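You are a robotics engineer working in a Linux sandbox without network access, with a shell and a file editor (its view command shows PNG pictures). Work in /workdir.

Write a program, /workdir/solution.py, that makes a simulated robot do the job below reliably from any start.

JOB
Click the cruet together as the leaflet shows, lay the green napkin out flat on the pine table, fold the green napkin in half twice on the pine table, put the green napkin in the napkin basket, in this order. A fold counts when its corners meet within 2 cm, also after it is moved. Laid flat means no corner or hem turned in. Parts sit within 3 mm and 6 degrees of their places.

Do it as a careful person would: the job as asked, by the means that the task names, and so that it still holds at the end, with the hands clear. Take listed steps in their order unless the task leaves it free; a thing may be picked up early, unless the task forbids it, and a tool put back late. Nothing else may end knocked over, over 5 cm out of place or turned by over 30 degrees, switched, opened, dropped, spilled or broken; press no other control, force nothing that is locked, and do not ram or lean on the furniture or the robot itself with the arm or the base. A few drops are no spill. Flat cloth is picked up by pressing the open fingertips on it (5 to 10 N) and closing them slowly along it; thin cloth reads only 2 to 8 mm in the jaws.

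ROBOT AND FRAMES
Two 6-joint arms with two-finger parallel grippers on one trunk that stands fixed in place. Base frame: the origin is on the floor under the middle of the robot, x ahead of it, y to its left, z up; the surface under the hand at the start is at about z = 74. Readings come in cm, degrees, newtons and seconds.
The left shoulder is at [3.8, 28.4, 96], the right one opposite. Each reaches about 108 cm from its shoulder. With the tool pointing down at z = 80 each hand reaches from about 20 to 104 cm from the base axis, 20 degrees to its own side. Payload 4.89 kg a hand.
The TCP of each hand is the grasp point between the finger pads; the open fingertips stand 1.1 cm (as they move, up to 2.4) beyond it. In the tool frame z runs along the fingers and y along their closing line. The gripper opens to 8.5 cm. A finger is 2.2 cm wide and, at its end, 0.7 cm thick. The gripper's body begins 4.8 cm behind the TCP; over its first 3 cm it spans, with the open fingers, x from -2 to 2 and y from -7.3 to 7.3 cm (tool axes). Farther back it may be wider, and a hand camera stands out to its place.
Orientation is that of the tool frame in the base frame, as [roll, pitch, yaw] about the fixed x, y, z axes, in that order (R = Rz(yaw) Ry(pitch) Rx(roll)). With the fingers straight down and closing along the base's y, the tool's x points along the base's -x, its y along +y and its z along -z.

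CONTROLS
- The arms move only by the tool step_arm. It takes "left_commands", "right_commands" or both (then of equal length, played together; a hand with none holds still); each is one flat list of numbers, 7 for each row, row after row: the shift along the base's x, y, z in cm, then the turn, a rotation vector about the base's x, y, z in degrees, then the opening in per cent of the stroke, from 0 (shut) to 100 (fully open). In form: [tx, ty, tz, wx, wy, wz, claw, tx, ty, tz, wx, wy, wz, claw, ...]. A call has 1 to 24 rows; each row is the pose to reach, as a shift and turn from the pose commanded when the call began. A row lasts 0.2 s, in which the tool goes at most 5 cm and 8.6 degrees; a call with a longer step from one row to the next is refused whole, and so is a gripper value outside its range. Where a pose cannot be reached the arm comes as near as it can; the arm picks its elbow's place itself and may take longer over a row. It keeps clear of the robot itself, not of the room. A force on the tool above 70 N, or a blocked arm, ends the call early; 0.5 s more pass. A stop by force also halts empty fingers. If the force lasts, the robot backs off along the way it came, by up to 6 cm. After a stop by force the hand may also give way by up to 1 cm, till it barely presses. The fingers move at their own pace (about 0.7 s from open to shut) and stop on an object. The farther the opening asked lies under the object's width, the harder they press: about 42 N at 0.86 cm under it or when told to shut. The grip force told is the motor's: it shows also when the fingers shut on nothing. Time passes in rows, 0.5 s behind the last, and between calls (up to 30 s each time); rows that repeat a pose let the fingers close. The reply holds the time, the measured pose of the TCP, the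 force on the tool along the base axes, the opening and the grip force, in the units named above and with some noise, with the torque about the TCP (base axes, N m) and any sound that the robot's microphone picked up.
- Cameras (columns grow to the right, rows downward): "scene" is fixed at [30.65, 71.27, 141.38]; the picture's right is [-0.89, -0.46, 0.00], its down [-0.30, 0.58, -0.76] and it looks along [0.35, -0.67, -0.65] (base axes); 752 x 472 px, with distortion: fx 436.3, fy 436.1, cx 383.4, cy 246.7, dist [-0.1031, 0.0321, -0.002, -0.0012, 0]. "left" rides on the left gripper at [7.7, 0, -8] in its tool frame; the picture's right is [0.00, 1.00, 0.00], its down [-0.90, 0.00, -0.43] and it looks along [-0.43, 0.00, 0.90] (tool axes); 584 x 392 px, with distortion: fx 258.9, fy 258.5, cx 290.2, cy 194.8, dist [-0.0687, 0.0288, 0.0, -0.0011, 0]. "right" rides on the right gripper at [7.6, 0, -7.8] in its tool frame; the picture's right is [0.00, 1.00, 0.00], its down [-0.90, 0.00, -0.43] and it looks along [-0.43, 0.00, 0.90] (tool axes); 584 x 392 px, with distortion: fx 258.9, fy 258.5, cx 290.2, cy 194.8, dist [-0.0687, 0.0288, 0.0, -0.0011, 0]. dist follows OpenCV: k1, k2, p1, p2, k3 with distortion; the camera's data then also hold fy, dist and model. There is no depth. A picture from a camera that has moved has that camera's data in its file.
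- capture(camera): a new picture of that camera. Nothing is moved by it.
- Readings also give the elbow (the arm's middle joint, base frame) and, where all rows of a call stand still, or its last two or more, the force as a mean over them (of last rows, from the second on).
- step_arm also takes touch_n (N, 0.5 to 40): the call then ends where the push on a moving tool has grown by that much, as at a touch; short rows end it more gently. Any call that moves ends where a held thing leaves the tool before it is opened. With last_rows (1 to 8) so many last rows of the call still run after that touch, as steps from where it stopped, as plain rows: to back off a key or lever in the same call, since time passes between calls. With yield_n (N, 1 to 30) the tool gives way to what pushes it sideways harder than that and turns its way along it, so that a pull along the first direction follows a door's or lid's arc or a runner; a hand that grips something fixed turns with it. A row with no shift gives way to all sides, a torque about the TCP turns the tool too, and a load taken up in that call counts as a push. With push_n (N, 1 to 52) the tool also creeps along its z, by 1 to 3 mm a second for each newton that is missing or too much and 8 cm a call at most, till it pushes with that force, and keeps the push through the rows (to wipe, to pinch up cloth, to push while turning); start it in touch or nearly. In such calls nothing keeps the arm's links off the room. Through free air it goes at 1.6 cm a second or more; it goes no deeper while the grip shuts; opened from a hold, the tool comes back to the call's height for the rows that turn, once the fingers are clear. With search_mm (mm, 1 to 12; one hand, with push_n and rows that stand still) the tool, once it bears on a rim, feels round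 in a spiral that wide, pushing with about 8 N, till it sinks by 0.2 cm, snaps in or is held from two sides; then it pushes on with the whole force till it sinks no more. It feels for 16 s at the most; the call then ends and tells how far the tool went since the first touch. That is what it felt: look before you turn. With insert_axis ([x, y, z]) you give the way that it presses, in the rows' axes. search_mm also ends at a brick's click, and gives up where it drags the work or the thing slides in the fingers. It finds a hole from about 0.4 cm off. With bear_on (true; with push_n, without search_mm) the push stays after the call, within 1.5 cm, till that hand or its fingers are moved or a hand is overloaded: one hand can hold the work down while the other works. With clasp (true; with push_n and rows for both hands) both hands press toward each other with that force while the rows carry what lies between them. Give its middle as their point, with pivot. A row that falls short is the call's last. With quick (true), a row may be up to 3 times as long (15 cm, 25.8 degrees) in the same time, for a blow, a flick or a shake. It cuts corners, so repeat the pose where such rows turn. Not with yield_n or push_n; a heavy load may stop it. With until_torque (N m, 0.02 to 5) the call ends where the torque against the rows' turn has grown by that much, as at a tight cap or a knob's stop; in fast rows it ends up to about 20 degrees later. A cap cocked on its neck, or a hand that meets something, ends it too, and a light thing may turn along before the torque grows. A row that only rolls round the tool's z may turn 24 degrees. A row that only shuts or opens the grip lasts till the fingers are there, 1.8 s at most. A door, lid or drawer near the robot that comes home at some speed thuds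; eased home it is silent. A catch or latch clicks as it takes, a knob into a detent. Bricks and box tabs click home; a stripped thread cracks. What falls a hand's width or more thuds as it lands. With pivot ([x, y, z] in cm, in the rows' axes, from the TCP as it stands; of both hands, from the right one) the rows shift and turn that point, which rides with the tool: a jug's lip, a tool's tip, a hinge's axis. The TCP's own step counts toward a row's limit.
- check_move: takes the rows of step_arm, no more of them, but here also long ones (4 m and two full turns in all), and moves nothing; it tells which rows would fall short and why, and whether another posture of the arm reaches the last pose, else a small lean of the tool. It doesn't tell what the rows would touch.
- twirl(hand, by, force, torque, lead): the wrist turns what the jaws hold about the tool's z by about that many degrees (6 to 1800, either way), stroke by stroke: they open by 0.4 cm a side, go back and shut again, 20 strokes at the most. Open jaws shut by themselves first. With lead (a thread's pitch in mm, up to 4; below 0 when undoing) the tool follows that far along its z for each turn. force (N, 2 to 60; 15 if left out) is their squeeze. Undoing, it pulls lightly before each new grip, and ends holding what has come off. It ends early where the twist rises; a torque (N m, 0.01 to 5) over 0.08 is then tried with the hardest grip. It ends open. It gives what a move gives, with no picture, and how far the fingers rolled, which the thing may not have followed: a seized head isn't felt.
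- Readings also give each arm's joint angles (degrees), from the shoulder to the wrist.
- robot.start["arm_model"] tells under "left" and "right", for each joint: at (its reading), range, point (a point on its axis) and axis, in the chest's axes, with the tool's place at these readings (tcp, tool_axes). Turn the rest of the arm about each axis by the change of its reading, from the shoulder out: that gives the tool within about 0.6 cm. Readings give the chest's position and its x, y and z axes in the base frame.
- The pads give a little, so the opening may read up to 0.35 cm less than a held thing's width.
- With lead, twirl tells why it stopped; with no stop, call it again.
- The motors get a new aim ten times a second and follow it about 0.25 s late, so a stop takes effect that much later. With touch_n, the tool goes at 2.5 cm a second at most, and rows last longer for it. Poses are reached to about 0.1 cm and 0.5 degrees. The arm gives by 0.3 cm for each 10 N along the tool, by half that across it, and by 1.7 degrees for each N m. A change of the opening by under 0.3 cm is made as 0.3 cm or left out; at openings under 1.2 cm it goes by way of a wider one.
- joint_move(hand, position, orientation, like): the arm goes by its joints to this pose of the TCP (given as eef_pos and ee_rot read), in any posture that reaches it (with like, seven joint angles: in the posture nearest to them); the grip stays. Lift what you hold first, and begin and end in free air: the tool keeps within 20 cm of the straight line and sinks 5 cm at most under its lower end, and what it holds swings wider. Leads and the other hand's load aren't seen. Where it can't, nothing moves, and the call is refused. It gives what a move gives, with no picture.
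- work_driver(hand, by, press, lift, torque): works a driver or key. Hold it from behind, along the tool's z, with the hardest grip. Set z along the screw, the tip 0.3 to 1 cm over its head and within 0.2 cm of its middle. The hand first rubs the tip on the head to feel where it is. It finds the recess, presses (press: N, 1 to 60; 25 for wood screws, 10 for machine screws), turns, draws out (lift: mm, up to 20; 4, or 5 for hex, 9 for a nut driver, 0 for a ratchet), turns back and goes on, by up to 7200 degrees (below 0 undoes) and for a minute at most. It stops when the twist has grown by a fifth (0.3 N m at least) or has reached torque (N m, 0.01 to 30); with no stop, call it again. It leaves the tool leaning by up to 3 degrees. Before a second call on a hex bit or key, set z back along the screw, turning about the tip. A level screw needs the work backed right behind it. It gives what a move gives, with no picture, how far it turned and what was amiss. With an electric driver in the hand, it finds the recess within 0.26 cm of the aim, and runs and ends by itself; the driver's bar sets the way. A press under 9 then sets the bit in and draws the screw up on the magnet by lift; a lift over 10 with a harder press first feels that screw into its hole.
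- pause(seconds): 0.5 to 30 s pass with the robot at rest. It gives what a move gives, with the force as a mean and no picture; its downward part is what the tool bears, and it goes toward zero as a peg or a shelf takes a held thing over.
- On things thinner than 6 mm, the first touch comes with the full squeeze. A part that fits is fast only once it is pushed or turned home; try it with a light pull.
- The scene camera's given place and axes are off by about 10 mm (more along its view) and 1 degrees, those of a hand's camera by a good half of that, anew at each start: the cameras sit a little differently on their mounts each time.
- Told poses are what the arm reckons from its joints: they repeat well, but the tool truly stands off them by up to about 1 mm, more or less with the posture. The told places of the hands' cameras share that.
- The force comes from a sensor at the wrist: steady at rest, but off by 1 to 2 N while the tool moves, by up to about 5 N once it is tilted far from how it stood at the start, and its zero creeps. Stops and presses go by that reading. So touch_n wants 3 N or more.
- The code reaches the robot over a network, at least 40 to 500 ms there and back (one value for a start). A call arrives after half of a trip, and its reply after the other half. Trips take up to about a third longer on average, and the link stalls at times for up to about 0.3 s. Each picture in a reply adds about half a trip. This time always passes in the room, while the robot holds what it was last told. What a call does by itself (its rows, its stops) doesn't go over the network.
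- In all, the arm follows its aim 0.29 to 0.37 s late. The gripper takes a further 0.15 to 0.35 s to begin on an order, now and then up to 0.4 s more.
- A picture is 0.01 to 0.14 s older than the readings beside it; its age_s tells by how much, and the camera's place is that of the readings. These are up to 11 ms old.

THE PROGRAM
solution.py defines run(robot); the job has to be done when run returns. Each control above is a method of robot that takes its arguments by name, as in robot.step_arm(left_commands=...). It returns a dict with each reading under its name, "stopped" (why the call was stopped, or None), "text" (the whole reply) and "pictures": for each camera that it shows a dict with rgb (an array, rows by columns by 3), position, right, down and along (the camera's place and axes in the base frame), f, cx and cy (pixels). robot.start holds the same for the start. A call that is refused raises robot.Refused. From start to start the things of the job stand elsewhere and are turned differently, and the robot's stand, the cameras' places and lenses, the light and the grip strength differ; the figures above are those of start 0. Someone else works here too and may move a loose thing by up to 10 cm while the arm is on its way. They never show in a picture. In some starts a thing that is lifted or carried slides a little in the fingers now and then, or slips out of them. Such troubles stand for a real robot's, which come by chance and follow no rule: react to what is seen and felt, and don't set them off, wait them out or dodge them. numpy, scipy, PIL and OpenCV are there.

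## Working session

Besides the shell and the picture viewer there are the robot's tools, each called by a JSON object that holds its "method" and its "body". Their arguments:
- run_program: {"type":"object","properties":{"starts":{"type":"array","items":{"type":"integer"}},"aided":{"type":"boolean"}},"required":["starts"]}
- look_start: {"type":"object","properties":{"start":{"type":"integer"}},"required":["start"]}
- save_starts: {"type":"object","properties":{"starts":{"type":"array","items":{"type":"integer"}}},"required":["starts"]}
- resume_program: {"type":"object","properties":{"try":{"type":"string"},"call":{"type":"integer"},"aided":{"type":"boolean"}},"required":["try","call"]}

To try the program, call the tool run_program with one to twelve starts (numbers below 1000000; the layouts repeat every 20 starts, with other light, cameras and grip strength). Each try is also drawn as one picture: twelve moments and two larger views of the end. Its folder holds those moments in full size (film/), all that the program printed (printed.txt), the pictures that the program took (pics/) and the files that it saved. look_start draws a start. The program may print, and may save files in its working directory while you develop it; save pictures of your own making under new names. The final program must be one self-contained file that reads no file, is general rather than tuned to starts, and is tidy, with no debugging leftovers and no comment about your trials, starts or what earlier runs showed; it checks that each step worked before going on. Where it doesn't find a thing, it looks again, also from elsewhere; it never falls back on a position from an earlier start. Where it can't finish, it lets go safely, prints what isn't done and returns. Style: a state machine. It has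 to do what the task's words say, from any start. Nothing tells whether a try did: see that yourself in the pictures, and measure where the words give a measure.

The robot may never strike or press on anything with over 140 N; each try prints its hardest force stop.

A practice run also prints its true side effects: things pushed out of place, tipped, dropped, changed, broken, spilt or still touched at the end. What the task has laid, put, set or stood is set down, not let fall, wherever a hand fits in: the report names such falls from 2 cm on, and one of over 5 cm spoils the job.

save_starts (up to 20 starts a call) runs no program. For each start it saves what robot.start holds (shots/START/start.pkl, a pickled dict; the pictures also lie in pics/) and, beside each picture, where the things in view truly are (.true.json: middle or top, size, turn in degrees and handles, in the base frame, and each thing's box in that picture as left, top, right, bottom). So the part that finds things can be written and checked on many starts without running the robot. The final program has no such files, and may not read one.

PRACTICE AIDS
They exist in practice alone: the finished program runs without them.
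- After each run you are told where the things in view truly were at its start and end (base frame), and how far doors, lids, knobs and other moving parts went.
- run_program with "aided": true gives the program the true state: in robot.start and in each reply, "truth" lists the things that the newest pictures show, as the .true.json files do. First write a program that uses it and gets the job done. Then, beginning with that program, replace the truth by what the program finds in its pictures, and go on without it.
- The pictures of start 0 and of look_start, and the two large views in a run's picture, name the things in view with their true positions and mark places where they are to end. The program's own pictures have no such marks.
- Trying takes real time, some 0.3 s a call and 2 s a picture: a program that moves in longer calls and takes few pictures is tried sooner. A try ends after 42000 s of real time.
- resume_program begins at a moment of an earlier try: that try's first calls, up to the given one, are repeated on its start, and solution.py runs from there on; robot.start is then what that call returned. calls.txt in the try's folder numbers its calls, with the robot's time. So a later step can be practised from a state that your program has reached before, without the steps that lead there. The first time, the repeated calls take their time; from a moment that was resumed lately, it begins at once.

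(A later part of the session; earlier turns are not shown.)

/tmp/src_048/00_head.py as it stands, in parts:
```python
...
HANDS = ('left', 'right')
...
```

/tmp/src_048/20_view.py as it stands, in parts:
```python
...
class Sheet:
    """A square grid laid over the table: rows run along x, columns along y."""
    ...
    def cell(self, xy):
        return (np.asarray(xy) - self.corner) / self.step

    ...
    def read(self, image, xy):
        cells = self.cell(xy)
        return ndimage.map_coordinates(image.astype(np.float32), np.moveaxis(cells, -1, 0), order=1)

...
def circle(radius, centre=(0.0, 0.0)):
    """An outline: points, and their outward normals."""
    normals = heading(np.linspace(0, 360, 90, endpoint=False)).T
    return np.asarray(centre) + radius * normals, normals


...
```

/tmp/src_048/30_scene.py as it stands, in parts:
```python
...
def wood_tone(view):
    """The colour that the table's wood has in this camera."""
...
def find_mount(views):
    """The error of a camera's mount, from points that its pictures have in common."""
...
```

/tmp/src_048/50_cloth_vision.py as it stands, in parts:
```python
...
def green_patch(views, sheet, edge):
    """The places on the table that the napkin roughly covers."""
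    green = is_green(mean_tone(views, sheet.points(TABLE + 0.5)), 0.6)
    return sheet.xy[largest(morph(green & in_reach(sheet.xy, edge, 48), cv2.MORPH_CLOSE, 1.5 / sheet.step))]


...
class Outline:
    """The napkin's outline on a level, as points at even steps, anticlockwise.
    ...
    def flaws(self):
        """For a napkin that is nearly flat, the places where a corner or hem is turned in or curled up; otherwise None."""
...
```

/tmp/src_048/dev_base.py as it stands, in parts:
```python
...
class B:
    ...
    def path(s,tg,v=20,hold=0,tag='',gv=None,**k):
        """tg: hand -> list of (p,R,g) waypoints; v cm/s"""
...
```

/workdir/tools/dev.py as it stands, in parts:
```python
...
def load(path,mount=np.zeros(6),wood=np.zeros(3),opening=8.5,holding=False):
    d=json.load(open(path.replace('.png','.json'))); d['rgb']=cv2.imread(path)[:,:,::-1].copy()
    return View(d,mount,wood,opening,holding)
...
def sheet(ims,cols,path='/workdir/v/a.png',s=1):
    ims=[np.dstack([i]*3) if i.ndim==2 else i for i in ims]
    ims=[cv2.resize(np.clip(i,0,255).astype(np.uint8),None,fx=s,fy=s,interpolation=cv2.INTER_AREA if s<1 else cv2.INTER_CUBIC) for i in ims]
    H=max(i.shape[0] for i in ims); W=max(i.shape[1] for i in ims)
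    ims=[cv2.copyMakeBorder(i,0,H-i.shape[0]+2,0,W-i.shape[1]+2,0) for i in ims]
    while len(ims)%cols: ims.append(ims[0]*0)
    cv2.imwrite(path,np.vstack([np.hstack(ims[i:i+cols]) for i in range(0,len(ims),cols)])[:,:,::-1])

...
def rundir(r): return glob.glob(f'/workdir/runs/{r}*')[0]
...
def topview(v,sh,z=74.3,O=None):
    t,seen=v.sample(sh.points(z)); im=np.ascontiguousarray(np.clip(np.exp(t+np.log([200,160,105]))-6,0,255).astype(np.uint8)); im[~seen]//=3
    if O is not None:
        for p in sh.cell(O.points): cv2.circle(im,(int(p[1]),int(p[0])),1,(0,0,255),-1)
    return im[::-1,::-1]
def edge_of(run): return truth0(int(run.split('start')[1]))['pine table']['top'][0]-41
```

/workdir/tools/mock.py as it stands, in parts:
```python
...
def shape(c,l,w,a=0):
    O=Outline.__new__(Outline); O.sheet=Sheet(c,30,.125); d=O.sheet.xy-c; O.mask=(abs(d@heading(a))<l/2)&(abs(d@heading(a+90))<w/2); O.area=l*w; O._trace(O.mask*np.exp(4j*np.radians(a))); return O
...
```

```bash
cd /workdir; cat src/60_cloth.py; cat src/10_rig.py; cat src/20_view.py | head -90
```

```text
# ---------------------------------------------------------------- hands on cloth

# still: the way from the point to the finger that stays where it is while the other one closes, or zero.
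Pinch = namedtuple('Pinch', 'point yaw span still', defaults=(4.6, np.zeros(2)))
AHEAD = np.array([1.0, 0.0])
LEFT = np.array([0.0, 1.0])
TILT = 35  # of the fingers at the table's edge


def tips_offset(rot, opening):
    """From the TCP to the middle of the fingertips, at the height of their lowest edge."""
    return tip(opening) * rot[:, 2] - 1.1 * abs(rot[2, 0]) * UP


def reaching(hand, point, yaw, lean=(0.0, 0.0), opening=None, level=False):
    """The pose with the fingertips at a point, leaning away from the shoulder as far as the arm needs.
    With level, it leans for that only so that both fingertips stay equally high."""
    outward = unit(point[:2] - SHOULDER[hand][:2])
    if level:
        outward = heading(yaw) * np.sign(heading(yaw) @ outward)
    for extra in range(0, 41, 2):
        rot = down(yaw, lean=lean + extra * outward)
        pose = Pose(point - tips_offset(rot, opening or 0.0), rot, opening)
        if reach_margin(hand, pose.pos, rot) > 1.5:
            break
    return pose


def lean_apart(hand, line, yaw):
    """Hands that are close together lean apart, and to their own sides where one stands behind the other."""
    needed = 12.8 + 0.8 * abs(across(heading(yaw)) @ unit(line))
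    behind = np.clip((abs(unit(line)[0]) - 0.8) / 0.15, 0, 1) * np.clip((27 - norm(line)) / 4, 0, 1)
    return -SIDE[hand] * (np.array([0, 12 * behind]) + 4.5 * max(needed - norm(line), 0) * unit(line))


def pinch_poses(pinches, height, span=None, shift=0.0, tilt=0.0):
    """The poses with the fingertips at that height; tilt is a lean along the closing line."""
    line = sum(SIDE[h] * p.point for h, p in pinches.items()) * (len(pinches) == 2)
    leans = {h: heading(p.yaw) * (heading(p.yaw) @ lean_apart(h, line, p.yaw)) + tilt for h, p in pinches.items()}
    return {h: reaching(h, at(p.point + shift, height), p.yaw, leans[h], p.span if span is None else span, level=True)
            for h, p in pinches.items()}


def approach_poses(pinches):
    middle = np.mean([p.point for p in pinches.values()], 0)
    apart = {h: p._replace(point=p.point + 7 * unit(p.point - middle)) for h, p in pinches.items()}
    return {h: within_reach(h, pose) for h, pose in pinch_poses(apart, TABLE + 12).items()}


def through(*stages):
    """Paths for the hands from stages that give a pose for each."""
    return {h: [stage[h] for stage in stages] for h in stages[0]}


class Hands:
    """Pinches cloth with one hand or both, and carries it by the line between them."""

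    def __init__(self, rig):
        self.rig = rig
        self.pinches = {}
        self.double = None  # what two layers read in the jaws

    def holding(self, least=0.025):
        return [h for h in HANDS if least < self.rig.width(h) < 1.9 and self.rig.grip(h) > 3.5]

    def hold_layers(self, count):
        return len(self.holding(self.double + 0.0325 * (count - 2) - 0.02)) == 2

    def tips(self, hand):
        pos, rot, opening = self.rig.aim[hand]
        return pos + tips_offset(rot, opening)

    def come_over(self, pinches, height=TABLE + 5):
        """Bring the fingertips over their points, the hands closing in from both sides. Returns whether they got there."""
        rig = self.rig
        rig.park(*(h for h in HANDS if h not in pinches))
        return not (rig.travel(approach_poses(pinches), above=TABLE + 14, hold=0)
                    or rig.move(through(pinch_poses(pinches, height)), speed=14, hold=1))

    def take(self, pinches, force=7.0, floor=TABLE, aim_anew=None):
        """Press the open fingertips on the cloth and close them along it. Returns whether all hands hold it.
        A hand that has missed tries again, harder and with a wider span, where aim_anew tells it to."""
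        rig, self.pinches, todo = self.rig, dict(pinches), list(pinches)
        for push in np.linspace(force, 9.5, 3).tolist():
            poses = pinch_poses(self.pinches, floor + 0.8)
            rig.move({h: [poses[h]] for h in todo}, speed=2.5, touch_n=8)
            if max(self.tips(h)[2] for h in todo) > floor + 2.6:
                break
            self.bear_down(todo, push)
            rig.move({h: [Pose(rig.aim[h].pos + at(p.still * (p.span - 0.55) / 2, 0), None, 0.55)]
                      for h, p in self.pinches.items() if h in todo}, jaw_speed=3.0, push_n=push)
            log('STAGE1', {h: (rig.width(h), rig.grip(h)) for h in todo})  # DEV
            self.clamp(todo, 0.8)
            todo = [h for h in todo if h not in self.holding(0.11)]
            if not todo:
                self.find_line()
                return True
            wider = {h: p._replace(point=p.point + 0.55 * p.still, span=min(p.span + 1.1, 7.5))
                     for h, p in self.pinches.items() if h in todo}
            raised = pinch_poses({**self.pinches, **wider}, floor + (9 if aim_anew else 3))
            rig.move({h: [Pose(opening=p.span), raised[h]] for h, p in wider.items()}, speed=6, hold=2)
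            wider = aim_anew(wider) if aim_anew else wider
            if not wider:
                break
            self.pinches.update(wider)
        self.let_go(list(pinches))
        return False

    def bear_down(self, hands, force):
        for _ in range(3):
            self.rig.move({h: [Pose()] for h in hands}, hold=3, push_n=force)
            if min(self.rig.force(h)[2] for h in hands) > force / 2:
                break

    def clamp(self, hands, lift):
        """Shut the nearly closed fingers and ease off the table. Where the grip stays weak, close anew:
        only a first touch on something thin comes with the full squeeze."""
        rig = self.rig
        rig.move({h: [Pose(opening=0.0)] for h in hands})
        rig.move({h: [Pose(rig.pos(h) + lift * UP)] for h in hands}, speed=5, hold=2)
        weak = [h for h in hands if rig.width(h) > 0.1 and rig.grip(h) < 7]
        for opening in (1.4, 0.55, 0.0) if weak else ():
            rig.shift(weak, 0.05 * UP, opening, hold=3)
        log('PINCH', {h: rig.width(h) for h in hands}, [rig.grip(h) for h in hands], 'REGRIP' * len(weak))  # DEV

    def take_overhang(self, pinches, overhang, layers):
        """Take the layers by their faces where they stand out over the table's edge: the lower finger comes
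        up under them and the upper one closes on it. Returns whether both hands hold all of them."""
        def stage(ahead, height, span=WIDE):
            middle = np.array([ahead, TABLE + height]) + span / 2 * heading(TILT)
            return pinch_poses(pinches, middle[1], span, middle[0] * AHEAD, tilt)

        # Near the trunk the hands also lean to the left, which keeps the right wrist off its shoulder.
        cramped = 31.5 - norm(pinches['right'].point - 16 * AHEAD - SHOULDER['right'][:2])
        tilt = TILT * AHEAD - np.clip(2.5 * cramped, 0, 14) * LEFT
        rig, level, under = self.rig, 0.2 + 0.1 * layers, min(-0.3, 1.7 - overhang)
        if (rig.travel(stage(-4.8, 5), above=TABLE + 14, hold=0)
                or rig.move(through(stage(-4.8, -2.8), stage(under, -2.8)), speed=9)):
            rig.move(through(stage(-4.8, 5)), speed=9)
            return False
        report(self, 'under')  # DEV
        rig.move(through(stage(under, -1.6), stage(-0.4, level)), speed=4)
        report(self, 'raised')  # DEV
        rig.move(through(stage(-0.4, level, 0.55)), jaw_speed=5.0, hold=2)
        self.clamp(HANDS, 0.5)
        if not self.hold_layers(layers):
            self.let_go(HANDS, 3.0, -2 * AHEAD)
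            return False
        self.find_line()
        return True

    def set_hem_down(self, onward, flap, floor):
        """Let go of a held hem and stroke the flap that stands up from it down with the closed fingertips."""
        rig = self.rig
        pinches = {h: Pinch(self.centre + SIDE[h] * self.half * heading(self.angle), self.angle + self.turns[h], 0.0) for h in HANDS}

        def stages(*places):
            return through(*(pinch_poses(pinches, floor + height, shift=ahead * onward) for ahead, height in places))

        self.let_go(HANDS, 2.0, onward)
        report(self, 'released')  # DEV
        rig.move(stages((flap - 1.2, 5), (flap - 1.2, 2.8), (flap - 0.3, 1.2)), speed=9)
        rig.move(stages((flap - 0.3, 0.5)), speed=2.5, hold=2)
        rig.move(stages((flap - 0.3, 7)), speed=12)

    def press(self, pinches, floor):
        """Press four layers flat with the closed fingertips."""
        if self.come_over(pinches, floor + 6):
            self.rig.move(through(pinch_poses(pinches, floor + 0.45)), speed=2.5, hold=2, touch_n=12)
            report(self, 'pressing')  # DEV
            self.rise(HANDS)

    def push(self, pinches, steps):
        """Set the closed fingertips on the table and slide each along it by its step."""
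        ends = {h: p._replace(point=p.point + steps[h]) for h, p in pinches.items()}
        if self.come_over(pinches, TABLE + 1.2):
            self.rig.move(through(*(pinch_poses(places, TABLE - 0.05) for places in (pinches, ends))), speed=3, hold=1)
            report(self, 'pushed')  # DEV
            self.rise(HANDS, -0.5 * unit(steps['left']))

    def find_line(self):
        self.hands = self.holding()
        ends = np.array([self.tips(h) for h in self.hands])
        line = (ends[0] - ends[-1])[:2]
        self.centre, self.height, self.half = ends.mean(0)[:2], ends[0, 2] - TABLE, norm(line) / 2
        self.angle = wrap(bearing(line) - 90) + 90 if self.half else yaw_of(self.rig.aim[self.hands[0]].rot)
        self.turns = {h: wrap(yaw_of(self.rig.aim[h].rot) - self.angle + 90) - 90 for h in self.hands}

    def lead(self, stations, lean=(0.0, 0.0), **options):
        """Move the held line through stations: its middle, its height over the table and its bearing.
        Returns whether it got there with the cloth still in all hands."""
        def pose(hand, middle, level, turn, spread):
            arm, yaw = self.half * heading(turn), turn + self.turns[hand]
            apart = lean_apart(hand, 2 * arm, yaw) - SIDE[hand] * spread * heading(turn)
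            return reaching(hand, at(middle + SIDE[hand] * arm, TABLE + level), yaw, lean + apart)

        places = []
        for centre, height, angle in stations:
            count = 1 + int(abs(angle - self.angle) / 15)
            changes = (self.centre, centre), (self.height, height), (self.angle, angle)
            places += [[old + share * (new - old) for old, new in changes] for share in np.arange(1, count + 1) / count]
            self.centre, self.height, self.angle = centre, height, angle
        for spread in (0, 5, 10, 16):
            reason = self.rig.move({h: [pose(h, *place, spread) for place in places] for h in self.hands}, **options)
            if reason != TOO_CLOSE:
                break
        return self.holding() == self.hands and (not reason or 'touch_n' in options)

    def stretch(self, length):
        """Turn the fingers to close along the held line, and draw it just taut."""
        rig, here = self.rig, [(self.centre, self.height, self.angle)]
        self.turns = dict.fromkeys(HANDS, -90.0)
        if not self.lead(here, hold=2):
            return False
        self.half = max(length / 2, self.half)
        held = self.lead(here, speed=1.5, touch_n=2.5)
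        pull = (rig.force('right') - rig.force('left'))[:2] @ heading(self.angle) / 2
        self.half = norm(self.tips('left') - self.tips('right')) / 2 - 0.1 - 0.05 * max(pull, 0)
        log('STRETCH', 2 * self.half, pull)  # DEV
        return held

    def unpinch(self):
        """Set the fingertips down, open them outward along the line and sweep what was pinched up flat."""
        rig = self.rig
        outward = {h: at(SIDE[h] * heading(self.angle), 0) for h in HANDS}
        rig.move({h: [Pose(rig.aim[h].pos + (TABLE + 0.45 - self.tips(h)[2]) * UP)] for h in HANDS}, speed=6)
        rig.move({h: [Pose()] for h in HANDS}, hold=2, push_n=6)
        spans = {h: min(self.pinches[h].span + 1.0, 7.0) for h in HANDS}
        rig.move({h: [Pose(rig.aim[h].pos + outward[h] * span / 2, None, span)] for h, span in spans.items()},
                 jaw_speed=3.0, hold=1, push_n=6)
        rig.move({h: [reaching(h, at(self.tips(h), TABLE + 0.5), yaw_of(rig.aim[h].rot), opening=span, level=True)]
                  for h, span in spans.items()}, speed=5)
        rig.move({h: [Pose(rig.aim[h].pos + (span + 0.5) * outward[h])] for h, span in spans.items()}, speed=2.5, touch_n=14)
        self.rise(HANDS)

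    def let_go(self, hands, opening=2.0, onward=(0.0, 0.0)):
        self.rig.move({h: [Pose(opening=max(opening, self.rig.aim[h].opening))] for h in hands}, hold=2)
        self.rise(hands, onward)

    def rise(self, hands, onward=(0.0, 0.0)):
        rig = self.rig
        rig.move({h: [Pose(rig.pos(h) + at(onward, 1.0)), within_reach(h, rig.aim[h]._replace(pos=rig.pos(h) + at(onward, 8)))]
                  for h in hands}, speed=10)
# ---------------------------------------------------------------- arms

Pose = namedtuple('Pose', 'pos rot opening', defaults=(None, None, None))
SHOULDER = {h: np.array([6.0, 42.0 * SIDE[h], 96.0]) for h in HANDS}
TOO_CLOSE = 'the hands would meet'


def down(yaw=0.0, pitch=0.0, lean=(0.0, 0.0)):
    """Fingers down. At yaw 0 they close along y with the camera toward the robot. A positive
    pitch swings them toward the camera's side; lean swings them toward the base's x and y."""
    turn = Rotation.from_rotvec([lean[1], -lean[0], 0], degrees=True)
    return (turn * Rotation.from_euler('yz', [pitch, yaw], degrees=True)).as_matrix() @ np.diag([-1.0, 1, -1])


def yaw_of(rot):
    return wrap(bearing(rot[:2, 1]) - 90)


def yaw_closing(direction, near=0.0):
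    """The yaw nearest to `near` at which the fingers close along the direction."""
    return near + wrap(bearing(direction) - 90 - near, 180)


def tip(opening):
    """How far the fingertips stand beyond the TCP; they swing on an arc as they close."""
    return float(np.sqrt(5.715 ** 2 - (opening / 2 - 0.6) ** 2) - 3.3)


def reach_margin(hand, pos, rot):
    """How much the arm has to spare before it is stretched out."""
    wrist = pos - 24.2 * rot[:, 2] - SHOULDER[hand]
    radial = np.sqrt(max(wrist[0] ** 2 + wrist[1] ** 2 - 12.7 ** 2, 1.0))
    outward = heading(bearing(wrist) + SIDE[hand] * np.degrees(np.arctan2(12.7, radial)))
    link = unit([-rot[2, 2], rot[:2, 2] @ outward])
    return 81.6 - norm(np.array([radial, wrist[2]]) - 10.0 * link)


def within_reach(hand, pose):
    """The pose, drawn toward the shoulder as far as the arm needs."""
    pos = np.array(pose.pos, float)
    while reach_margin(hand, pos, pose.rot) < 1.5:
        pos += unit(SHOULDER[hand] - pos) * [1, 1, 0]
    return pose._replace(pos=pos)


def clearance(pos, yaw, opening, posts):
    """The least gap between a hand that points down and upright posts, given as (place, radius, top)."""
    half = opening / 2
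    blocks = ((-1.1, 1.1, half + 0.8, -tip(opening)), (-1.4, 1.4, half + 2.2, 0.3),
              (-2.0, 2.0, max(half + 3.2, 6.3), 3.8), (-4.5, 4.5, 4.5, 6.5), (2.0, 10.5, 3.5, 5.0))
    if not posts:
        return np.inf
    places, radius, top = (np.array(column, float) for column in zip(*posts))
    x, y = ((places - pos[:2]) @ down(yaw)[:2, :2]).T
    return min(np.maximum(np.hypot(np.clip(x, back, front) - x, np.maximum(np.abs(y) - side, 0)) - radius,
                          pos[2] + low - top).min() for back, front, side, low in blocks)


def hand_gap(left, right):
    """The least gap between the two hands at these poses; each hand is taken as a cluster of balls."""
    clusters = []
    for pos, rot, opening in (left, right):
        half = opening / 2
        jaw = np.array([(0, half + 0.4, 1.0, 1.2), (0, half + 1.2, -1.5, 1.5),
                        (0, max(4.4, half + 1.2), -4.5, 2.0), (0, max(4.4, half + 1.2), -7.5, 2.0)])
        body = [(0, 0, -9, 4.2), (0, 0, -14, 4.4), (0, 0, -19, 4.5), (0, 0, -24, 5.5), (8.3, 0, -9.3, 2.8), (5, 0, -11, 2)]
        balls = np.vstack([jaw, jaw * [1, -1, 1, 1], body])
        clusters.append((pos + balls[:, :3] @ rot.T, balls[:, 3]))
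    (a, radii_a), (b, radii_b) = clusters
    return float((np.linalg.norm(a[:, None] - b, axis=-1) - radii_a[:, None] - radii_b).min())


class Rig:
    """Both arms, moved along absolute poses."""

    ROW = 0.2
    TRAVEL = TABLE + 18
    GIVE = 0.02

    def __init__(self, robot):
        self.robot = robot
        self.reply = robot.start
        if 'left_eef_pos' not in self.reply: self.reply = robot.pause(seconds=0.5)  # DEV
        self.aim = {h: Pose(*self.measured(h), 0.0 if self.grip(h) > 5 else self.width(h)) for h in HANDS}
        self.unsure = set()
        self.heard = ''
        self.mount = {h: np.zeros(6) for h in HANDS}
        self.wood = {h: np.zeros(3) for h in HANDS}
        self.note(robot.start)  # DEV

    def note(self, o):  # DEV
        t = o.get('truth') or []  # DEV
        TRUTH.update({x['name']: x for x in (t['things'] if isinstance(t, dict) else t)})  # DEV

    def measured(self, hand):
        rot = Rotation.from_euler('xyz', self.reply[hand + '_ee_rot'], degrees=True).as_matrix()
        return np.array(self.reply[hand + '_eef_pos']), rot

    def pos(self, hand):
        return self.measured(hand)[0]

    def force(self, hand):
        return np.array(self.reply[hand + '_ft_force'])

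    def width(self, hand):
        return self.reply[hand + '_gripper_width']

    def grip(self, hand):
        return self.reply[hand + '_grasp_force']

    def move(self, paths, speed=20.0, hold=0, jaw_speed=None, **options):
        """Lead the hands together through their lists of poses; a field left out stays as it is.
        Returns None, or why the move ended early."""
        rows = self._rows(paths, speed, jaw_speed)
        rows = rows or [{h: self.aim[h] for h in paths}]
        rows += [rows[-1]] * hold
        self.heard = ''
        gaps = [hand_gap(*(row.get(h, self.aim[h]) for h in HANDS)) for row in [self.aim] + rows]
        if min(gaps) < min(0, gaps[0] - 0.1):
            log('TOO CLOSE', min(gaps), [p.pos for p in rows[-1].values()])  # DEV
            return TOO_CLOSE
        for first in range(0, len(rows), 24):
            reason = self._play(rows[first:first + 24], options)
            if reason:
                return reason
        return None

    def go(self, hand, pos=None, rot=None, opening=None, **options):
        return self.move({hand: [Pose(pos, rot, opening)]}, **options)

    def shift(self, hands, step, opening=None, **options):
        hands = [hands] if isinstance(hands, str) else hands
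        return self.move({h: [Pose(self.aim[h].pos + step, None, opening)] for h in hands}, **options)

    def go_exactly(self, hand, pos, rot=None, opening=None, speed=15.0):
        """Move through free air and take out what error is left."""
        reason = self.go(hand, pos, rot, opening, speed=speed, hold=2)
        if not reason and norm(self.pos(hand) - pos) > 0.025:
            self.aim[hand] = self.aim[hand]._replace(pos=self.pos(hand))
            reason = self.go(hand, pos, hold=1)
        return reason

    def travel(self, goals, above=TRAVEL, **options):
        """Bring hands to their poses by way of a safe height, turning the wrist through its middle."""
        paths = {}
        for hand, goal in goals.items():
            now = self.aim[hand]
            rot = now.rot if goal.rot is None else goal.rot
            far = norm((goal.pos - now.pos)[:2]) > 2 or Rotation.from_matrix(rot @ now.rot.T).magnitude() > 0.1
            first, last = (at(pos, max(pos[2], above * far)) for pos in (now.pos, goal.pos))
            half = Rotation.from_matrix([now.rot, rot]).mean().as_matrix()
            if abs(yaw_of(rot) - yaw_of(now.rot)) > 150:
                half = down((yaw_of(rot) + yaw_of(now.rot)) / 2)
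            way = Pose(first, now.rot), Pose((first + last) / 2, half, goal.opening), Pose(last, rot)
            paths[hand] = [within_reach(hand, pose) if far else pose for pose in way] + [Pose(goal.pos)]
        return self.move(paths, speed=24.0, **{'hold': 1, **options})

    def park(self, *hands):
        goals = {h: Pose(np.array([48.0, 52.0 * SIDE[h], 106.0]), down(), WIDE) for h in hands}
        goals = {h: goal for h, goal in goals.items() if norm(goal.pos - self.aim[h].pos) > 1}
        if goals:
            self.travel(goals, hold=0)

    def arms_clash(self, *stages):
        """Whether an arm would meet the other one or the trunk on its way through these poses."""
        text = self.robot.check_move(**self._commands(stages))['text']
        log('CHECK', text[:200])  # DEV
        return 'would meet' in text

    def separate(self):
        apart = at(unit((self.aim['left'].pos - self.aim['right'].pos)[:2]), 0)
        for step, hand in product((6 * apart, at([0, 9], 0)), HANDS):
            pose = self.aim[hand]
            self.move({hand: [within_reach(hand, pose._replace(pos=pose.pos + SIDE[hand] * step + 2 * UP))]})

    def set_down(self):
        """Lower whatever a hand still holds until it rests on something, and let go of it."""
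        for hand in HANDS:
            if self.grip(hand) > 3.5 and self.width(hand) > 0.05:
                self.go(hand, at(self.aim[hand].pos, TABLE + 3), touch_n=5)
                self.go(hand, opening=min(self.width(hand) + 1.5, WIDE), hold=2)
                self.shift(hand, 12 * UP, speed=10)

    def view(self, hand, target, distance, yaw=0.0, pitch=25.5):
        """A picture of the target with the hand open and empty."""
        pose = within_reach(hand, camera_pose(target, distance, yaw, pitch))
        self.travel({hand: pose._replace(opening=WIDE)})
        return self.look(hand)

    def look(self, camera):
        reply = self.robot.capture(camera=camera)
        self.note(reply)  # DEV
        log('   pic', self.robot._n, camera)  # DEV
        return View(reply['pictures'][camera], self.mount[camera], self.wood[camera], self.width(camera),
                    holding=self.grip(camera) > 3)

    def _rows(self, paths, speed, jaw_speed):
        rows, last = [], {h: self.aim[h] for h in paths}
        for poses in zip(*paths.values()):
            goal = {h: Pose(*(old if new is None else new for old, new in zip(last[h], pose)))
                    for h, pose in zip(paths, poses)}
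            step = {h: np.asarray(goal[h].pos, float) - last[h].pos for h in paths}
            turn = {h: Rotation.from_matrix(goal[h].rot @ last[h].rot.T).as_rotvec(degrees=True) for h in paths}
            jaws = {h: goal[h].opening - last[h].opening for h in paths}
            count = max(max(norm(step[h]) / (speed * self.ROW), norm(turn[h]) / 8.0,
                            abs(jaws[h]) / (jaw_speed * self.ROW) if jaw_speed else 0.0) for h in paths)
            count = int(np.ceil(max(count, max(abs(change) for change in jaws.values()) > 0) - 1e-6))
            for share in np.arange(1, count + 1) / count:
                rows.append({h: Pose(last[h].pos + share * step[h],
                                     Rotation.from_rotvec(share * turn[h], degrees=True).as_matrix() @ last[h].rot,
                                     last[h].opening + jaws[h] * (share if jaw_speed else 1.0)) for h in paths})
            last = goal
        return rows

    def _commands(self, rows):
        commands = {}
        for hand in rows[0]:
            flat, base = [], self.aim[hand]
            for pos, rot, opening in (row[hand] for row in rows):
                turn = Rotation.from_matrix(rot @ base.rot.T).as_rotvec(degrees=True)
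                flat += [*(pos - base.pos), *turn, np.clip(100 * opening / WIDE, 0, 100)]
            commands[hand + '_commands'] = [float(x) for x in flat]
        return commands

    def _play(self, rows, options):
        self.reply = self.robot.step_arm(**self._commands(rows), **options)
        reason = self.reply['stopped']
        self.heard += ' '.join(line for line in self.reply['text'].split('\n') if line.startswith('heard'))
        for hand, goal in rows[-1].items():
            pos, rot = self.measured(hand)
            force = self.force(hand)
            loaded = norm(force) > 3
            yielded = pos - self.GIVE * force * loaded
            turned = np.degrees(Rotation.from_matrix(rot @ goal.rot.T).magnitude()) > 3
            short = norm(yielded - goal.pos) > 1.2 or turned
            if self.reply['stopped'] or short or 'push_n' in options:
                goal = Pose(yielded, rot if turned else goal.rot, goal.opening)
                self.unsure.add(hand)
                if short and not reason and 'push_n' not in options:
                    reason = 'fell short'
            elif hand in self.unsure and not loaded:
                goal = goal._replace(pos=pos)
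                self.unsure.discard(hand)
            self.aim[hand] = goal
        o = self.reply; extra = [l[:160] for l in o['text'].split('\n') if not l.startswith(('left', 'right', 'chest', 'time', 'stopped', 'stops so'))]  # DEV
        log(f"#{self.robot._n} t={o['time']}", *[f"{h[0]} {o[h+'_eef_pos']} F{o[h+'_ft_force']} w{o[h+'_gripper_width']} g{o[h+'_grasp_force']}" for h in rows[0]], ' '.join(options), (reason or '')[:75], extra or '')  # DEV
        return reason


# ---------------------------------------------------------------- cameras

CAMERA_PLACE = np.array([7.7, 0.0, -7.9])
CAMERA_AXIS = np.array([-0.43, 0.0, 0.903])


def camera_pose(target, distance, yaw=0.0, pitch=25.5):
    """The pose at which a hand's camera faces the target; at the default pitch it looks straight down."""
    rot = down(yaw, pitch)
    return Pose(np.asarray(target, float) - rot @ (distance * CAMERA_AXIS + CAMERA_PLACE), rot)


class View:
    """A picture with its camera, corrected by the error of its mount (shift and turn in camera axes)."""

    def __init__(self, picture, mount, wood, opening, holding=False):
        self.rgb = np.ascontiguousarray(picture['rgb'])
        self.tone = np.log(self.rgb + np.float32(6)) - np.float32(wood)
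        self.matrix = np.array([[picture['f'], 0, picture['cx']],
                                [0, picture.get('fy', picture['f']), picture['cy']], [0, 0, 1.0]])
        self.dist = np.array(picture.get('dist', np.zeros(5)), float)
        self.told = np.array(picture['position'], float), np.array([picture[k] for k in ('right', 'down', 'along')]).T
        self.remount(mount)
        self.clear = self._past_fingers(opening, holding)

    def remount(self, mount):
        origin, axes = self.told
        self.origin = origin + axes @ mount[:3]
        self.axes = axes @ Rotation.from_rotvec(mount[3:], degrees=True).as_matrix()

    def project(self, points):
        local = (np.asarray(points, float) - self.origin) @ self.axes
        depth = np.maximum(local[..., 2], 1e-3)
        x, y = np.clip(local[..., 0] / depth, -2, 2), np.clip(local[..., 1] / depth, -2, 2)
        k1, k2, p1, p2, k3 = self.dist
        r = x * x + y * y
        scale = 1 + r * (k1 + r * (k2 + r * k3))
        bent = np.stack([x * scale + 2 * p1 * x * y + p2 * (r + 2 * x * x),
                         y * scale + p1 * (r + 2 * y * y) + 2 * p2 * x * y], -1)
        return bent * np.diag(self.matrix)[:2] + self.matrix[:2, 2]

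    def local_rays(self, pixels):
        flat = cv2.undistortPoints(np.asarray(pixels, float).reshape(-1, 1, 2), self.matrix, self.dist)[:, 0]
        rays = np.column_stack([flat, np.ones(len(flat))])
        return rays / np.linalg.norm(rays, axis=1, keepdims=True)

    def _past_fingers(self, opening, holding):
        """The pixels that the hand itself leaves free."""
        to_camera = np.array([[0, 1, 0], [-CAMERA_AXIS[2], 0, CAMERA_AXIS[0]], CAMERA_AXIS])
        end, half = tip(opening), opening / 2
        blocks = [[(2.2, -4.8, -4.5, 4.5), (3.0, -6.0, -4.5, 4.5)]]
        for side in (1, -1):
            inner = -0.3 if holding else half - 0.25
            pad = [(1.35, end + 0.2, inner, half + 1.1), (1.35, end - 4.0, inner, half + 1.8)]
            link = [(1.6, end - 3.0, half - 0.3, half + 2.4), (2.2, -5.0, 0.5, 7.5)]
            blocks += [[(x, z, side * a, side * b) for x, z, a, b in block] for block in (pad, link)]
        clear = np.ones(self.rgb.shape[:2], np.uint8)
        for block in blocks:
            corners = np.array([(s * x, y, z) for x, z, *ys in block for y in ys for s in (1, -1)])
            pixels = self.project(self.told[0] + (corners - CAMERA_PLACE) @ (self.told[1] @ to_camera).T)
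            cv2.fillConvexPoly(clear, cv2.convexHull(np.round(pixels).astype(np.int32)), 0)
        return clear

    def sample(self, points):
        """The tone at points in the room, against that of the table's wood, and whether they are in view."""
        pixels = self.project(points).astype(np.float32)
        grid = pixels.reshape(-1, pixels.shape[-2], 2)
        tone = cv2.remap(self.tone, grid, None, cv2.INTER_LINEAR, borderMode=cv2.BORDER_REPLICATE)
        seen = cv2.remap(self.clear, grid, None, cv2.INTER_NEAREST)
        return tone.reshape(np.shape(points)), seen.reshape(np.shape(points)[:-1]) > 0


class Sheet:
    """A square grid laid over the table: rows run along x, columns along y."""

    def __init__(self, centre, half, step):
        self.step = step
        count = 2 * int(round(half / step)) + 1
        self.corner = np.asarray(centre, float)[:2] - count // 2 * step
        self.xy = self.place(np.indices((count, count)).transpose(1, 2, 0))

    def place(self, cells):
        return self.corner + np.asarray(cells) * self.step

    def cell(self, xy):
        return (np.asarray(xy) - self.corner) / self.step

    def points(self, z):
        return np.dstack([self.xy, np.broadcast_to(z, self.xy.shape[:2])])
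```

```bash
cd /workdir; for s in 142 145 146 150; do echo == $s; ls runs/048_start$s; ls runs/048_start$s/pics/*.png | xargs -n1 basename | tr '\n' ' '; echo; done; head -c 1500 runs/048_start146/calls.txt; cat runs/048_start146/pics/$(ls runs/048_start146/pics | grep json | tail -1)
```

```text
== 142
calls.txt
film
film.png
pics
printed.txt
solution.py
000_left.png 000_right.png 000_scene.png 002_left.png 003_right.png 007_left.png 009_left.png 011_left.png 014_left.png 016_left.png 018_left.png 022_right.png 025_right.png 027_right.png 030_right.png 032_right.png 034_right.png 037_right.png 039_right.png 042_right.png 044_right.png 047_right.png 049_right.png 056_right.png 059_right.png 061_right.png 064_right.png 066_right.png 069_right.png 071_right.png 087_right.png 089_right.png 091_right.png 101_right.png 113_right.png 115_right.png 118_right.png 127_right.png 138_right.png 141_right.png 143_right.png 152_right.png 169_right.png 171_right.png 174_right.png 183_right.png 198_right.png 200_right.png 202_right.png 211_right.png 222_right.png 225_right.png 227_right.png 229_right.png 231_right.png 233_right.png 235_right.png 244_right.png 259_right.png 262_right.png 264_left.png 265_right.png 292_left.png 293_right.png 316_left.png 317_right.png 346_left.png 347_right.png 369_left.png 370_right.png 393_left.png 394_right.png 417_left.png 418_right.png 440_left.png 441_right.png 464_left.png 465_right.png 487_left.png 488_right.png 491_left.png 492_right.png 506_left.png 507_right.png 517_left.png 518_right.png 527_left.png 528_right.png 534_left.png 535_right.png 545_left.png 546_right.png 555_left.png 556_right.png 562_left.png 563_right.png 
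== 145
calls.txt
film
film.png
pics
printed.txt
solution.py
000_left.png 000_right.png 000_scene.png 002_left.png 003_right.png 007_left.png 009_left.png 012_left.png 014_left.png 017_left.png 019_left.png 023_right.png 026_right.png 028_right.png 031_right.png 033_right.png 036_right.png 039_right.png 041_right.png 044_right.png 047_right.png 049_right.png 052_right.png 067_right.png 070_right.png 072_right.png 082_right.png 094_right.png 097_right.png 099_right.png 109_right.png 120_right.png 123_right.png 125_right.png 134_right.png 146_right.png 148_right.png 150_right.png 159_right.png 171_right.png 173_right.png 175_right.png 184_right.png 196_right.png 199_right.png 201_right.png 210_right.png 220_right.png 222_right.png 224_left.png 225_right.png 227_left.png 228_right.png 253_left.png 254_right.png 277_left.png 278_right.png 303_left.png 304_right.png 327_left.png 328_right.png 351_left.png 352_right.png 379_left.png 380_right.png 403_left.png 404_right.png 427_left.png 428_right.png 451_left.png 452_right.png 474_left.png 475_right.png 497_left.png 498_right.png 520_left.png 521_right.png 547_left.png 548_right.png 571_left.png 572_right.png 594_left.png 595_right.png 617_left.png 618_right.png 641_left.png 642_right.png 664_left.png 665_right.png 686_left.png 687_right.png 709_left.png 710_right.png 733_left.png 734_right.png 755_left.png 756_right.png 778_left.png 779_right.png 801_left.png 802_right.png 824_left.png 825_right.png 847_left.png 848_right.png 869_left.png 870_right.png 892_left.png 893_right.png 896_left.png 897_right.png 910_left.png 911_right.png 922_left.png 923_right.png 931_left.png 932_right.png 938_left.png 939_right.png 948_left.png 949_right.png 958_left.png 960_right.png 966_left.png 967_right.png 
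== 146
calls.txt
film
film.png
pics
printed.txt
solution.py
000_left.png 000_right.png 000_scene.png 002_left.png 003_right.png 007_left.png 009_left.png 011_left.png 014_left.png 016_left.png 018_left.png 022_right.png 025_right.png 027_right.png 030_right.png 032_right.png 034_right.png 037_right.png 039_right.png 042_right.png 044_right.png 047_right.png 049_right.png 064_right.png 066_right.png 069_right.png 079_right.png 091_right.png 094_right.png 096_right.png 1014_left.png 1015_right.png 1036_left.png 1037_right.png 1058_left.png 1059_right.png 106_right.png 1082_left.png 1083_right.png 117_right.png 120_right.png 122_right.png 131_right.png 148_right.png 150_right.png 152_right.png 161_right.png 173_right.png 175_right.png 177_right.png 186_right.png 197_right.png 199_right.png 202_right.png 210_right.png 226_right.png 228_right.png 230_left.png 231_right.png 233_left.png 234_right.png 259_left.png 260_right.png 284_left.png 285_right.png 308_left.png 309_right.png 331_left.png 332_right.png 356_left.png 357_right.png 379_left.png 380_right.png 404_left.png 405_right.png 428_left.png 429_right.png 452_left.png 453_right.png 477_left.png 478_right.png 501_left.png 502_right.png 524_left.png 525_right.png 548_left.png 549_right.png 571_left.png 572_right.png 594_left.png 595_right.png 617_left.png 618_right.png 644_left.png 645_right.png 666_left.png 667_right.png 689_left.png 690_right.png 712_left.png 713_right.png 735_left.png 736_right.png 757_left.png 758_right.png 780_left.png 781_right.png 804_left.png 805_right.png 826_left.png 827_right.png 850_left.png 851_right.png 873_left.png 874_right.png 896_left.png 897_right.png 920_left.png 921_right.png 942_left.png 943_right.png 964_left.png 965_right.png 987_left.png 988_right.png 990_left.png 991_right.png 
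== 150
calls.txt
film
film.png
pics
printed.txt
solution.py
000_left.png 000_right.png 000_scene.png 002_left.png 003_right.png 007_left.png 010_left.png 012_left.png 015_left.png 017_left.png 020_left.png 024_right.png 027_right.png 029_right.png 032_right.png 034_right.png 037_right.png 040_right.png 042_right.png 045_right.png 047_right.png 050_right.png 052_right.png 068_right.png 071_right.png 073_right.png 083_right.png 094_right.png 097_right.png 099_right.png 1010_left.png 1011_right.png 1039_left.png 1040_right.png 1043_left.png 1044_right.png 1057_left.png 1058_right.png 1068_left.png 1069_right.png 1077_left.png 1078_right.png 1084_left.png 1085_right.png 1094_left.png 1095_right.png 109_right.png 1104_left.png 1105_right.png 1112_left.png 1113_right.png 120_right.png 123_right.png 125_right.png 134_right.png 146_right.png 148_right.png 150_right.png 160_right.png 175_right.png 178_right.png 180_right.png 189_right.png 200_right.png 202_right.png 205_right.png 213_right.png 224_right.png 226_right.png 229_left.png 230_right.png 253_left.png 254_right.png 278_left.png 279_right.png 302_left.png 303_right.png 306_left.png 307_right.png 321_left.png 322_right.png 333_left.png 334_right.png 342_left.png 343_right.png 359_left.png 360_right.png 376_left.png 377_right.png 400_left.png 401_right.png 424_left.png 425_right.png 452_left.png 453_right.png 478_left.png 479_right.png 504_left.png 505_right.png 521_left.png 522_right.png 545_left.png 546_right.png 568_left.png 569_right.png 591_left.png 592_right.png 615_left.png 616_right.png 638_left.png 639_right.png 661_left.png 662_right.png 684_left.png 685_right.png 708_left.png 709_right.png 733_left.png 734_right.png 737_left.png 738_right.png 745_right.png 749_left.png 750_right.png 752_left.png 753_right.png 775_left.png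 776_right.png 779_left.png 780_right.png 787_right.png 791_left.png 792_right.png 794_left.png 795_right.png 818_left.png 819_right.png 822_left.png 823_right.png 836_left.png 837_right.png 852_left.png 853_right.png 880_left.png 881_right.png 903_left.png 904_right.png 926_left.png 927_right.png 931_left.png 932_right.png 945_left.png 946_right.png 961_left.png 962_right.png 986_left.png 987_right.png 
1 1.8 s step_arm
2 1.8 s capture
3 1.9 s capture
4 4.1 s step_arm
5 5.8 s step_arm
6 5.9 s capture
7 8.5 s step_arm
8 8.5 s capture
9 10.5 s step_arm
10 10.6 s capture
11 13.7 s step_arm
12 13.8 s capture
13 16.4 s step_arm
14 16.4 s capture
15 18.4 s step_arm
16 18.5 s capture
17 23.2 s step_arm
18 27.3 s step_arm
19 27.4 s capture
20 30.0 s step_arm
21 30.0 s capture
22 32.0 s step_arm
23 32.0 s capture
24 35.2 s step_arm
25 35.3 s capture
26 37.9 s step_arm
27 37.9 s capture
28 39.9 s step_arm
29 40.0 s capture
30 47.9 s step_arm
31 48.0 s capture
32 50.5 s step_arm
33 50.6 s capture
34 54.0 s step_arm
35 54.0 s capture
36 58.1 s step_arm
37 58.2 s capture
38 60.8 s step_arm
39 60.8 s capture
40 63.4 s step_arm
41 63.4 s capture
42 65.0 s step_arm
43 66.2 s step_arm
44 67.7 s step_arm
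45 69.5 s step_arm
46 70.4 s step_arm
47 76.0 s step_arm
48 77.5 s step_arm
49 78.5 s step_arm
50 80.0 s step_arm
51 81.2 s step_arm
52 83.5 s step_arm
53 83.6 s capture
54 86.2 s step_arm
55 86.2 s capture
56 90.1 s step_arm
57 90.1 s capture
58 92.4 s step_arm
59 93.9 s step_arm
60 95.1 s step_arm
61 96.9 s step_arm
62 98.7 s step_arm
63 99.8 s step_arm
64 102.0 s step_arm
65 102.0 s capture
66 103.2 s step_arm
67 104.5 s step_arm
68 105.7 s step_arm
69 107.9 s step_arm
70 109.8 s step_arm
71 110.8 s step_arm
72 112.3 s step_arm
73 113.5 s step_arm
74 115.8 s step_arm
75 115.9 s capture
76 118.5 s step_arm
77 118.5 s capture
78 121.7 s step_arm
79 121.7 s capture
80 124.0 s step_arm
81 125.{"position": [44.94, -25.85, 116.56], "right": [0.0008, 1.0, 0.0007], "down": [0.9243, -0.001, 0.3817], "along": [0.3817, 0.0004, -0.9243], "f": 258.9, "cx": 290.2, "cy": 194.8, "fy": 258.5, "dist": [-0.0687, 0.0288, 0.0, -0.0011, 0], "model": "radial", "age_s": 0.028}
```

```bash
cd /workdir; cat > tools/fin.py <<'EOF'
# helpers for runs of the final build (no log): rebuild the calibration from the pictures
exec(open('/workdir/tools/dev.py').read())
def pics(run): return sorted((f for f in glob.glob(rundir(run)+'/pics/*.png') if not f.split('/')[-1].startswith('000')),key=lambda f:int(f.split('/')[-1].split('_')[0]))
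def num(f): return int(f.split('/')[-1].split('_')[0])
def cal(run):
    p=rundir(run)+'/cal.pkl'
    if os.path.exists(p): return pickle.load(open(p,'rb'))
    m,w={},{}
    for h in HANDS:
        fs=[f for f in pics(run) if f.endswith(h+'.png')][:7]
        w[h]=wood_tone(load(fs[0]))
        m[h]=find_mount([load(f,np.zeros(6),w[h]) for f in fs])
    pickle.dump((m,w),open(p,'wb')); return m,w
def pairs(run):
    fs=pics(run); out=[]
    for a,b in zip(fs,fs[1:]):
        if a.endswith('left.png') and b.endswith('right.png') and num(b)-num(a)<=2 and num(a)>100: out.append((a,b))
    return out
def pair_views(run,p):
    m,w=cal(run); return [load(f,m[h],w[h]) for f,h in zip(p,HANDS)]
EOF
cat > /tmp/seq.py <<'EOF'
exec(open('/workdir/tools/fin.py').read())
run=sys.argv[1]; a,b=int(sys.argv[2]),int(sys.argv[3])
e=edge_of(run); ims=[]
for p in pairs(run)[a:b]:
    vs=pair_views(run,p)
    patch=green_patch(vs,Sheet((e+23,-8),50,0.4),e)
    if not len(patch): continue
    O=Outline(vs,patch.mean(0),e)
    sh=Sheet(patch.mean(0),21,0.125)
    im=np.ascontiguousarray(topview(vs[1],sh,74.2,None))
    fl=O.flaws() if O.area>40 else None
    for q in fl or []:
        c=sh.cell(q); n=im.shape[0]-1; cv2.circle(im,(int(n-c[1]),int(n-c[0])),12,(255,0,0),1)
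    cv2.putText(im,f"{num(p[0])} a{O.area/900:.2f} {'-' if fl is None else len(fl)}",(3,14),0,0.5,(255,255,255),1)
    ims.append(im)
sheet(ims,6,s=0.9)
EOF
time python3 /tmp/seq.py 048_start146 0 18
```

```text
real	0m4.983s
user	0m5.559s
sys	0m0.224s
```

View /workdir/v/a.png

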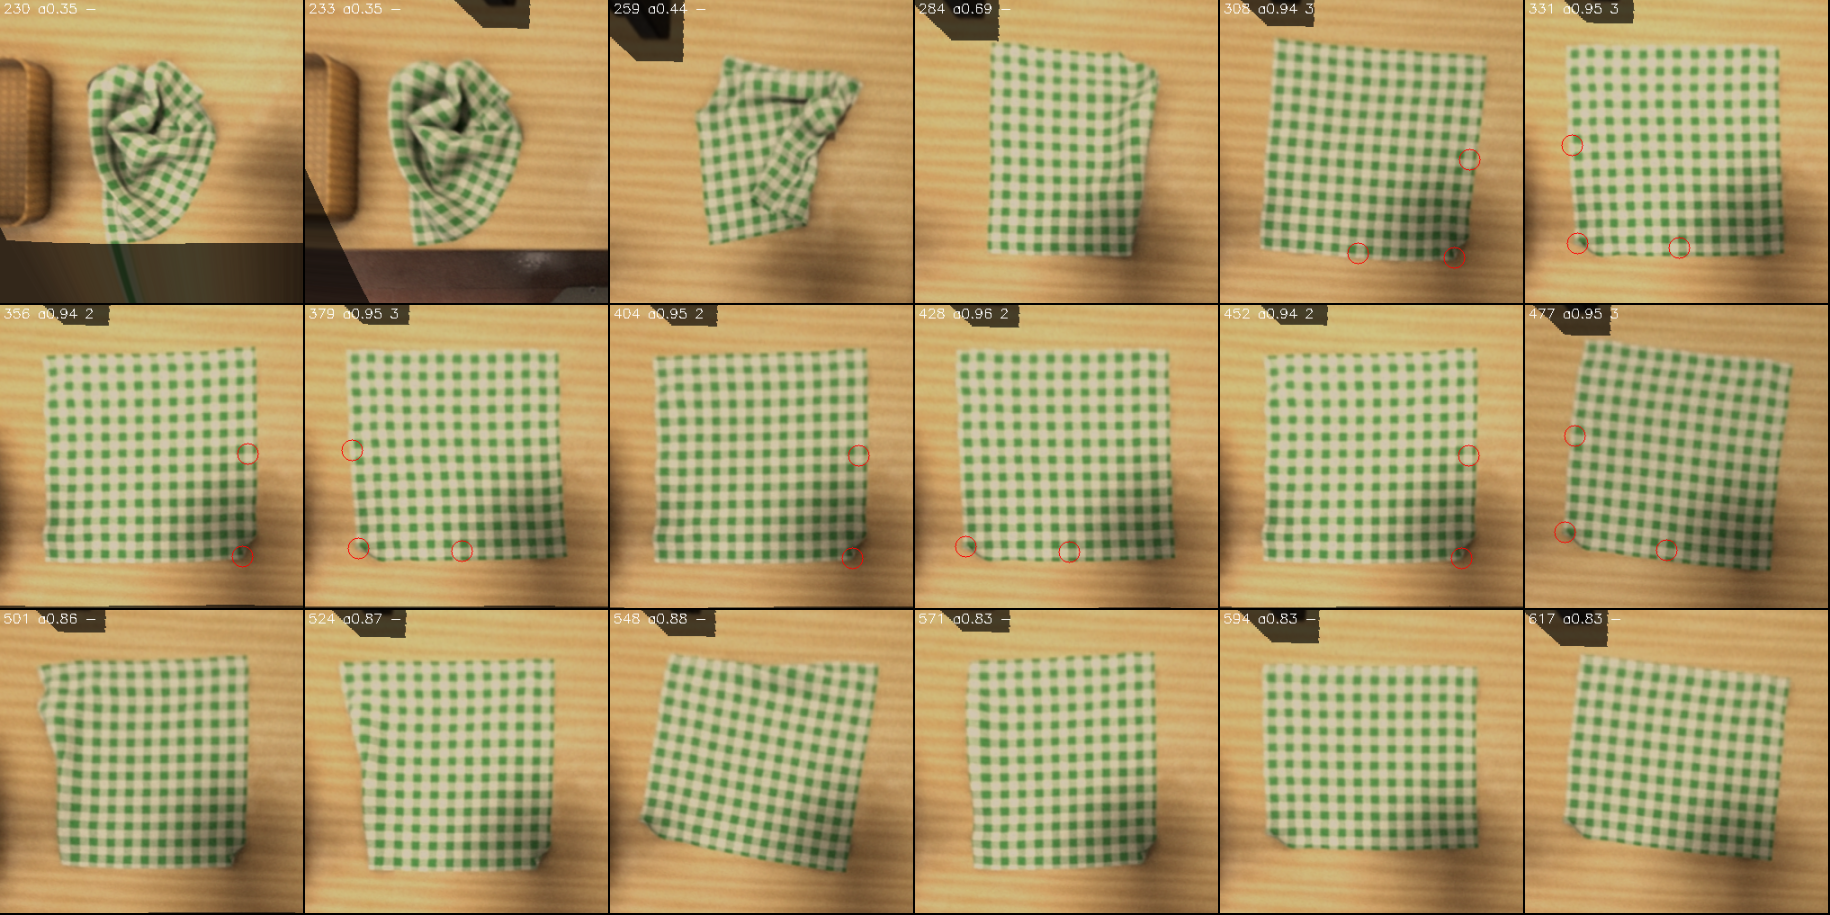

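```bash
cd /workdir; python3 /tmp/seq.py 048_start146 18 40; cp v/a.png v/b.png; python3 /tmp/seq.py 048_start145 0 18; cp v/a.png v/c.png; python3 /tmp/seq.py 048_start145 18 40; cp v/a.png v/d.png
```

```text
(no output)
```

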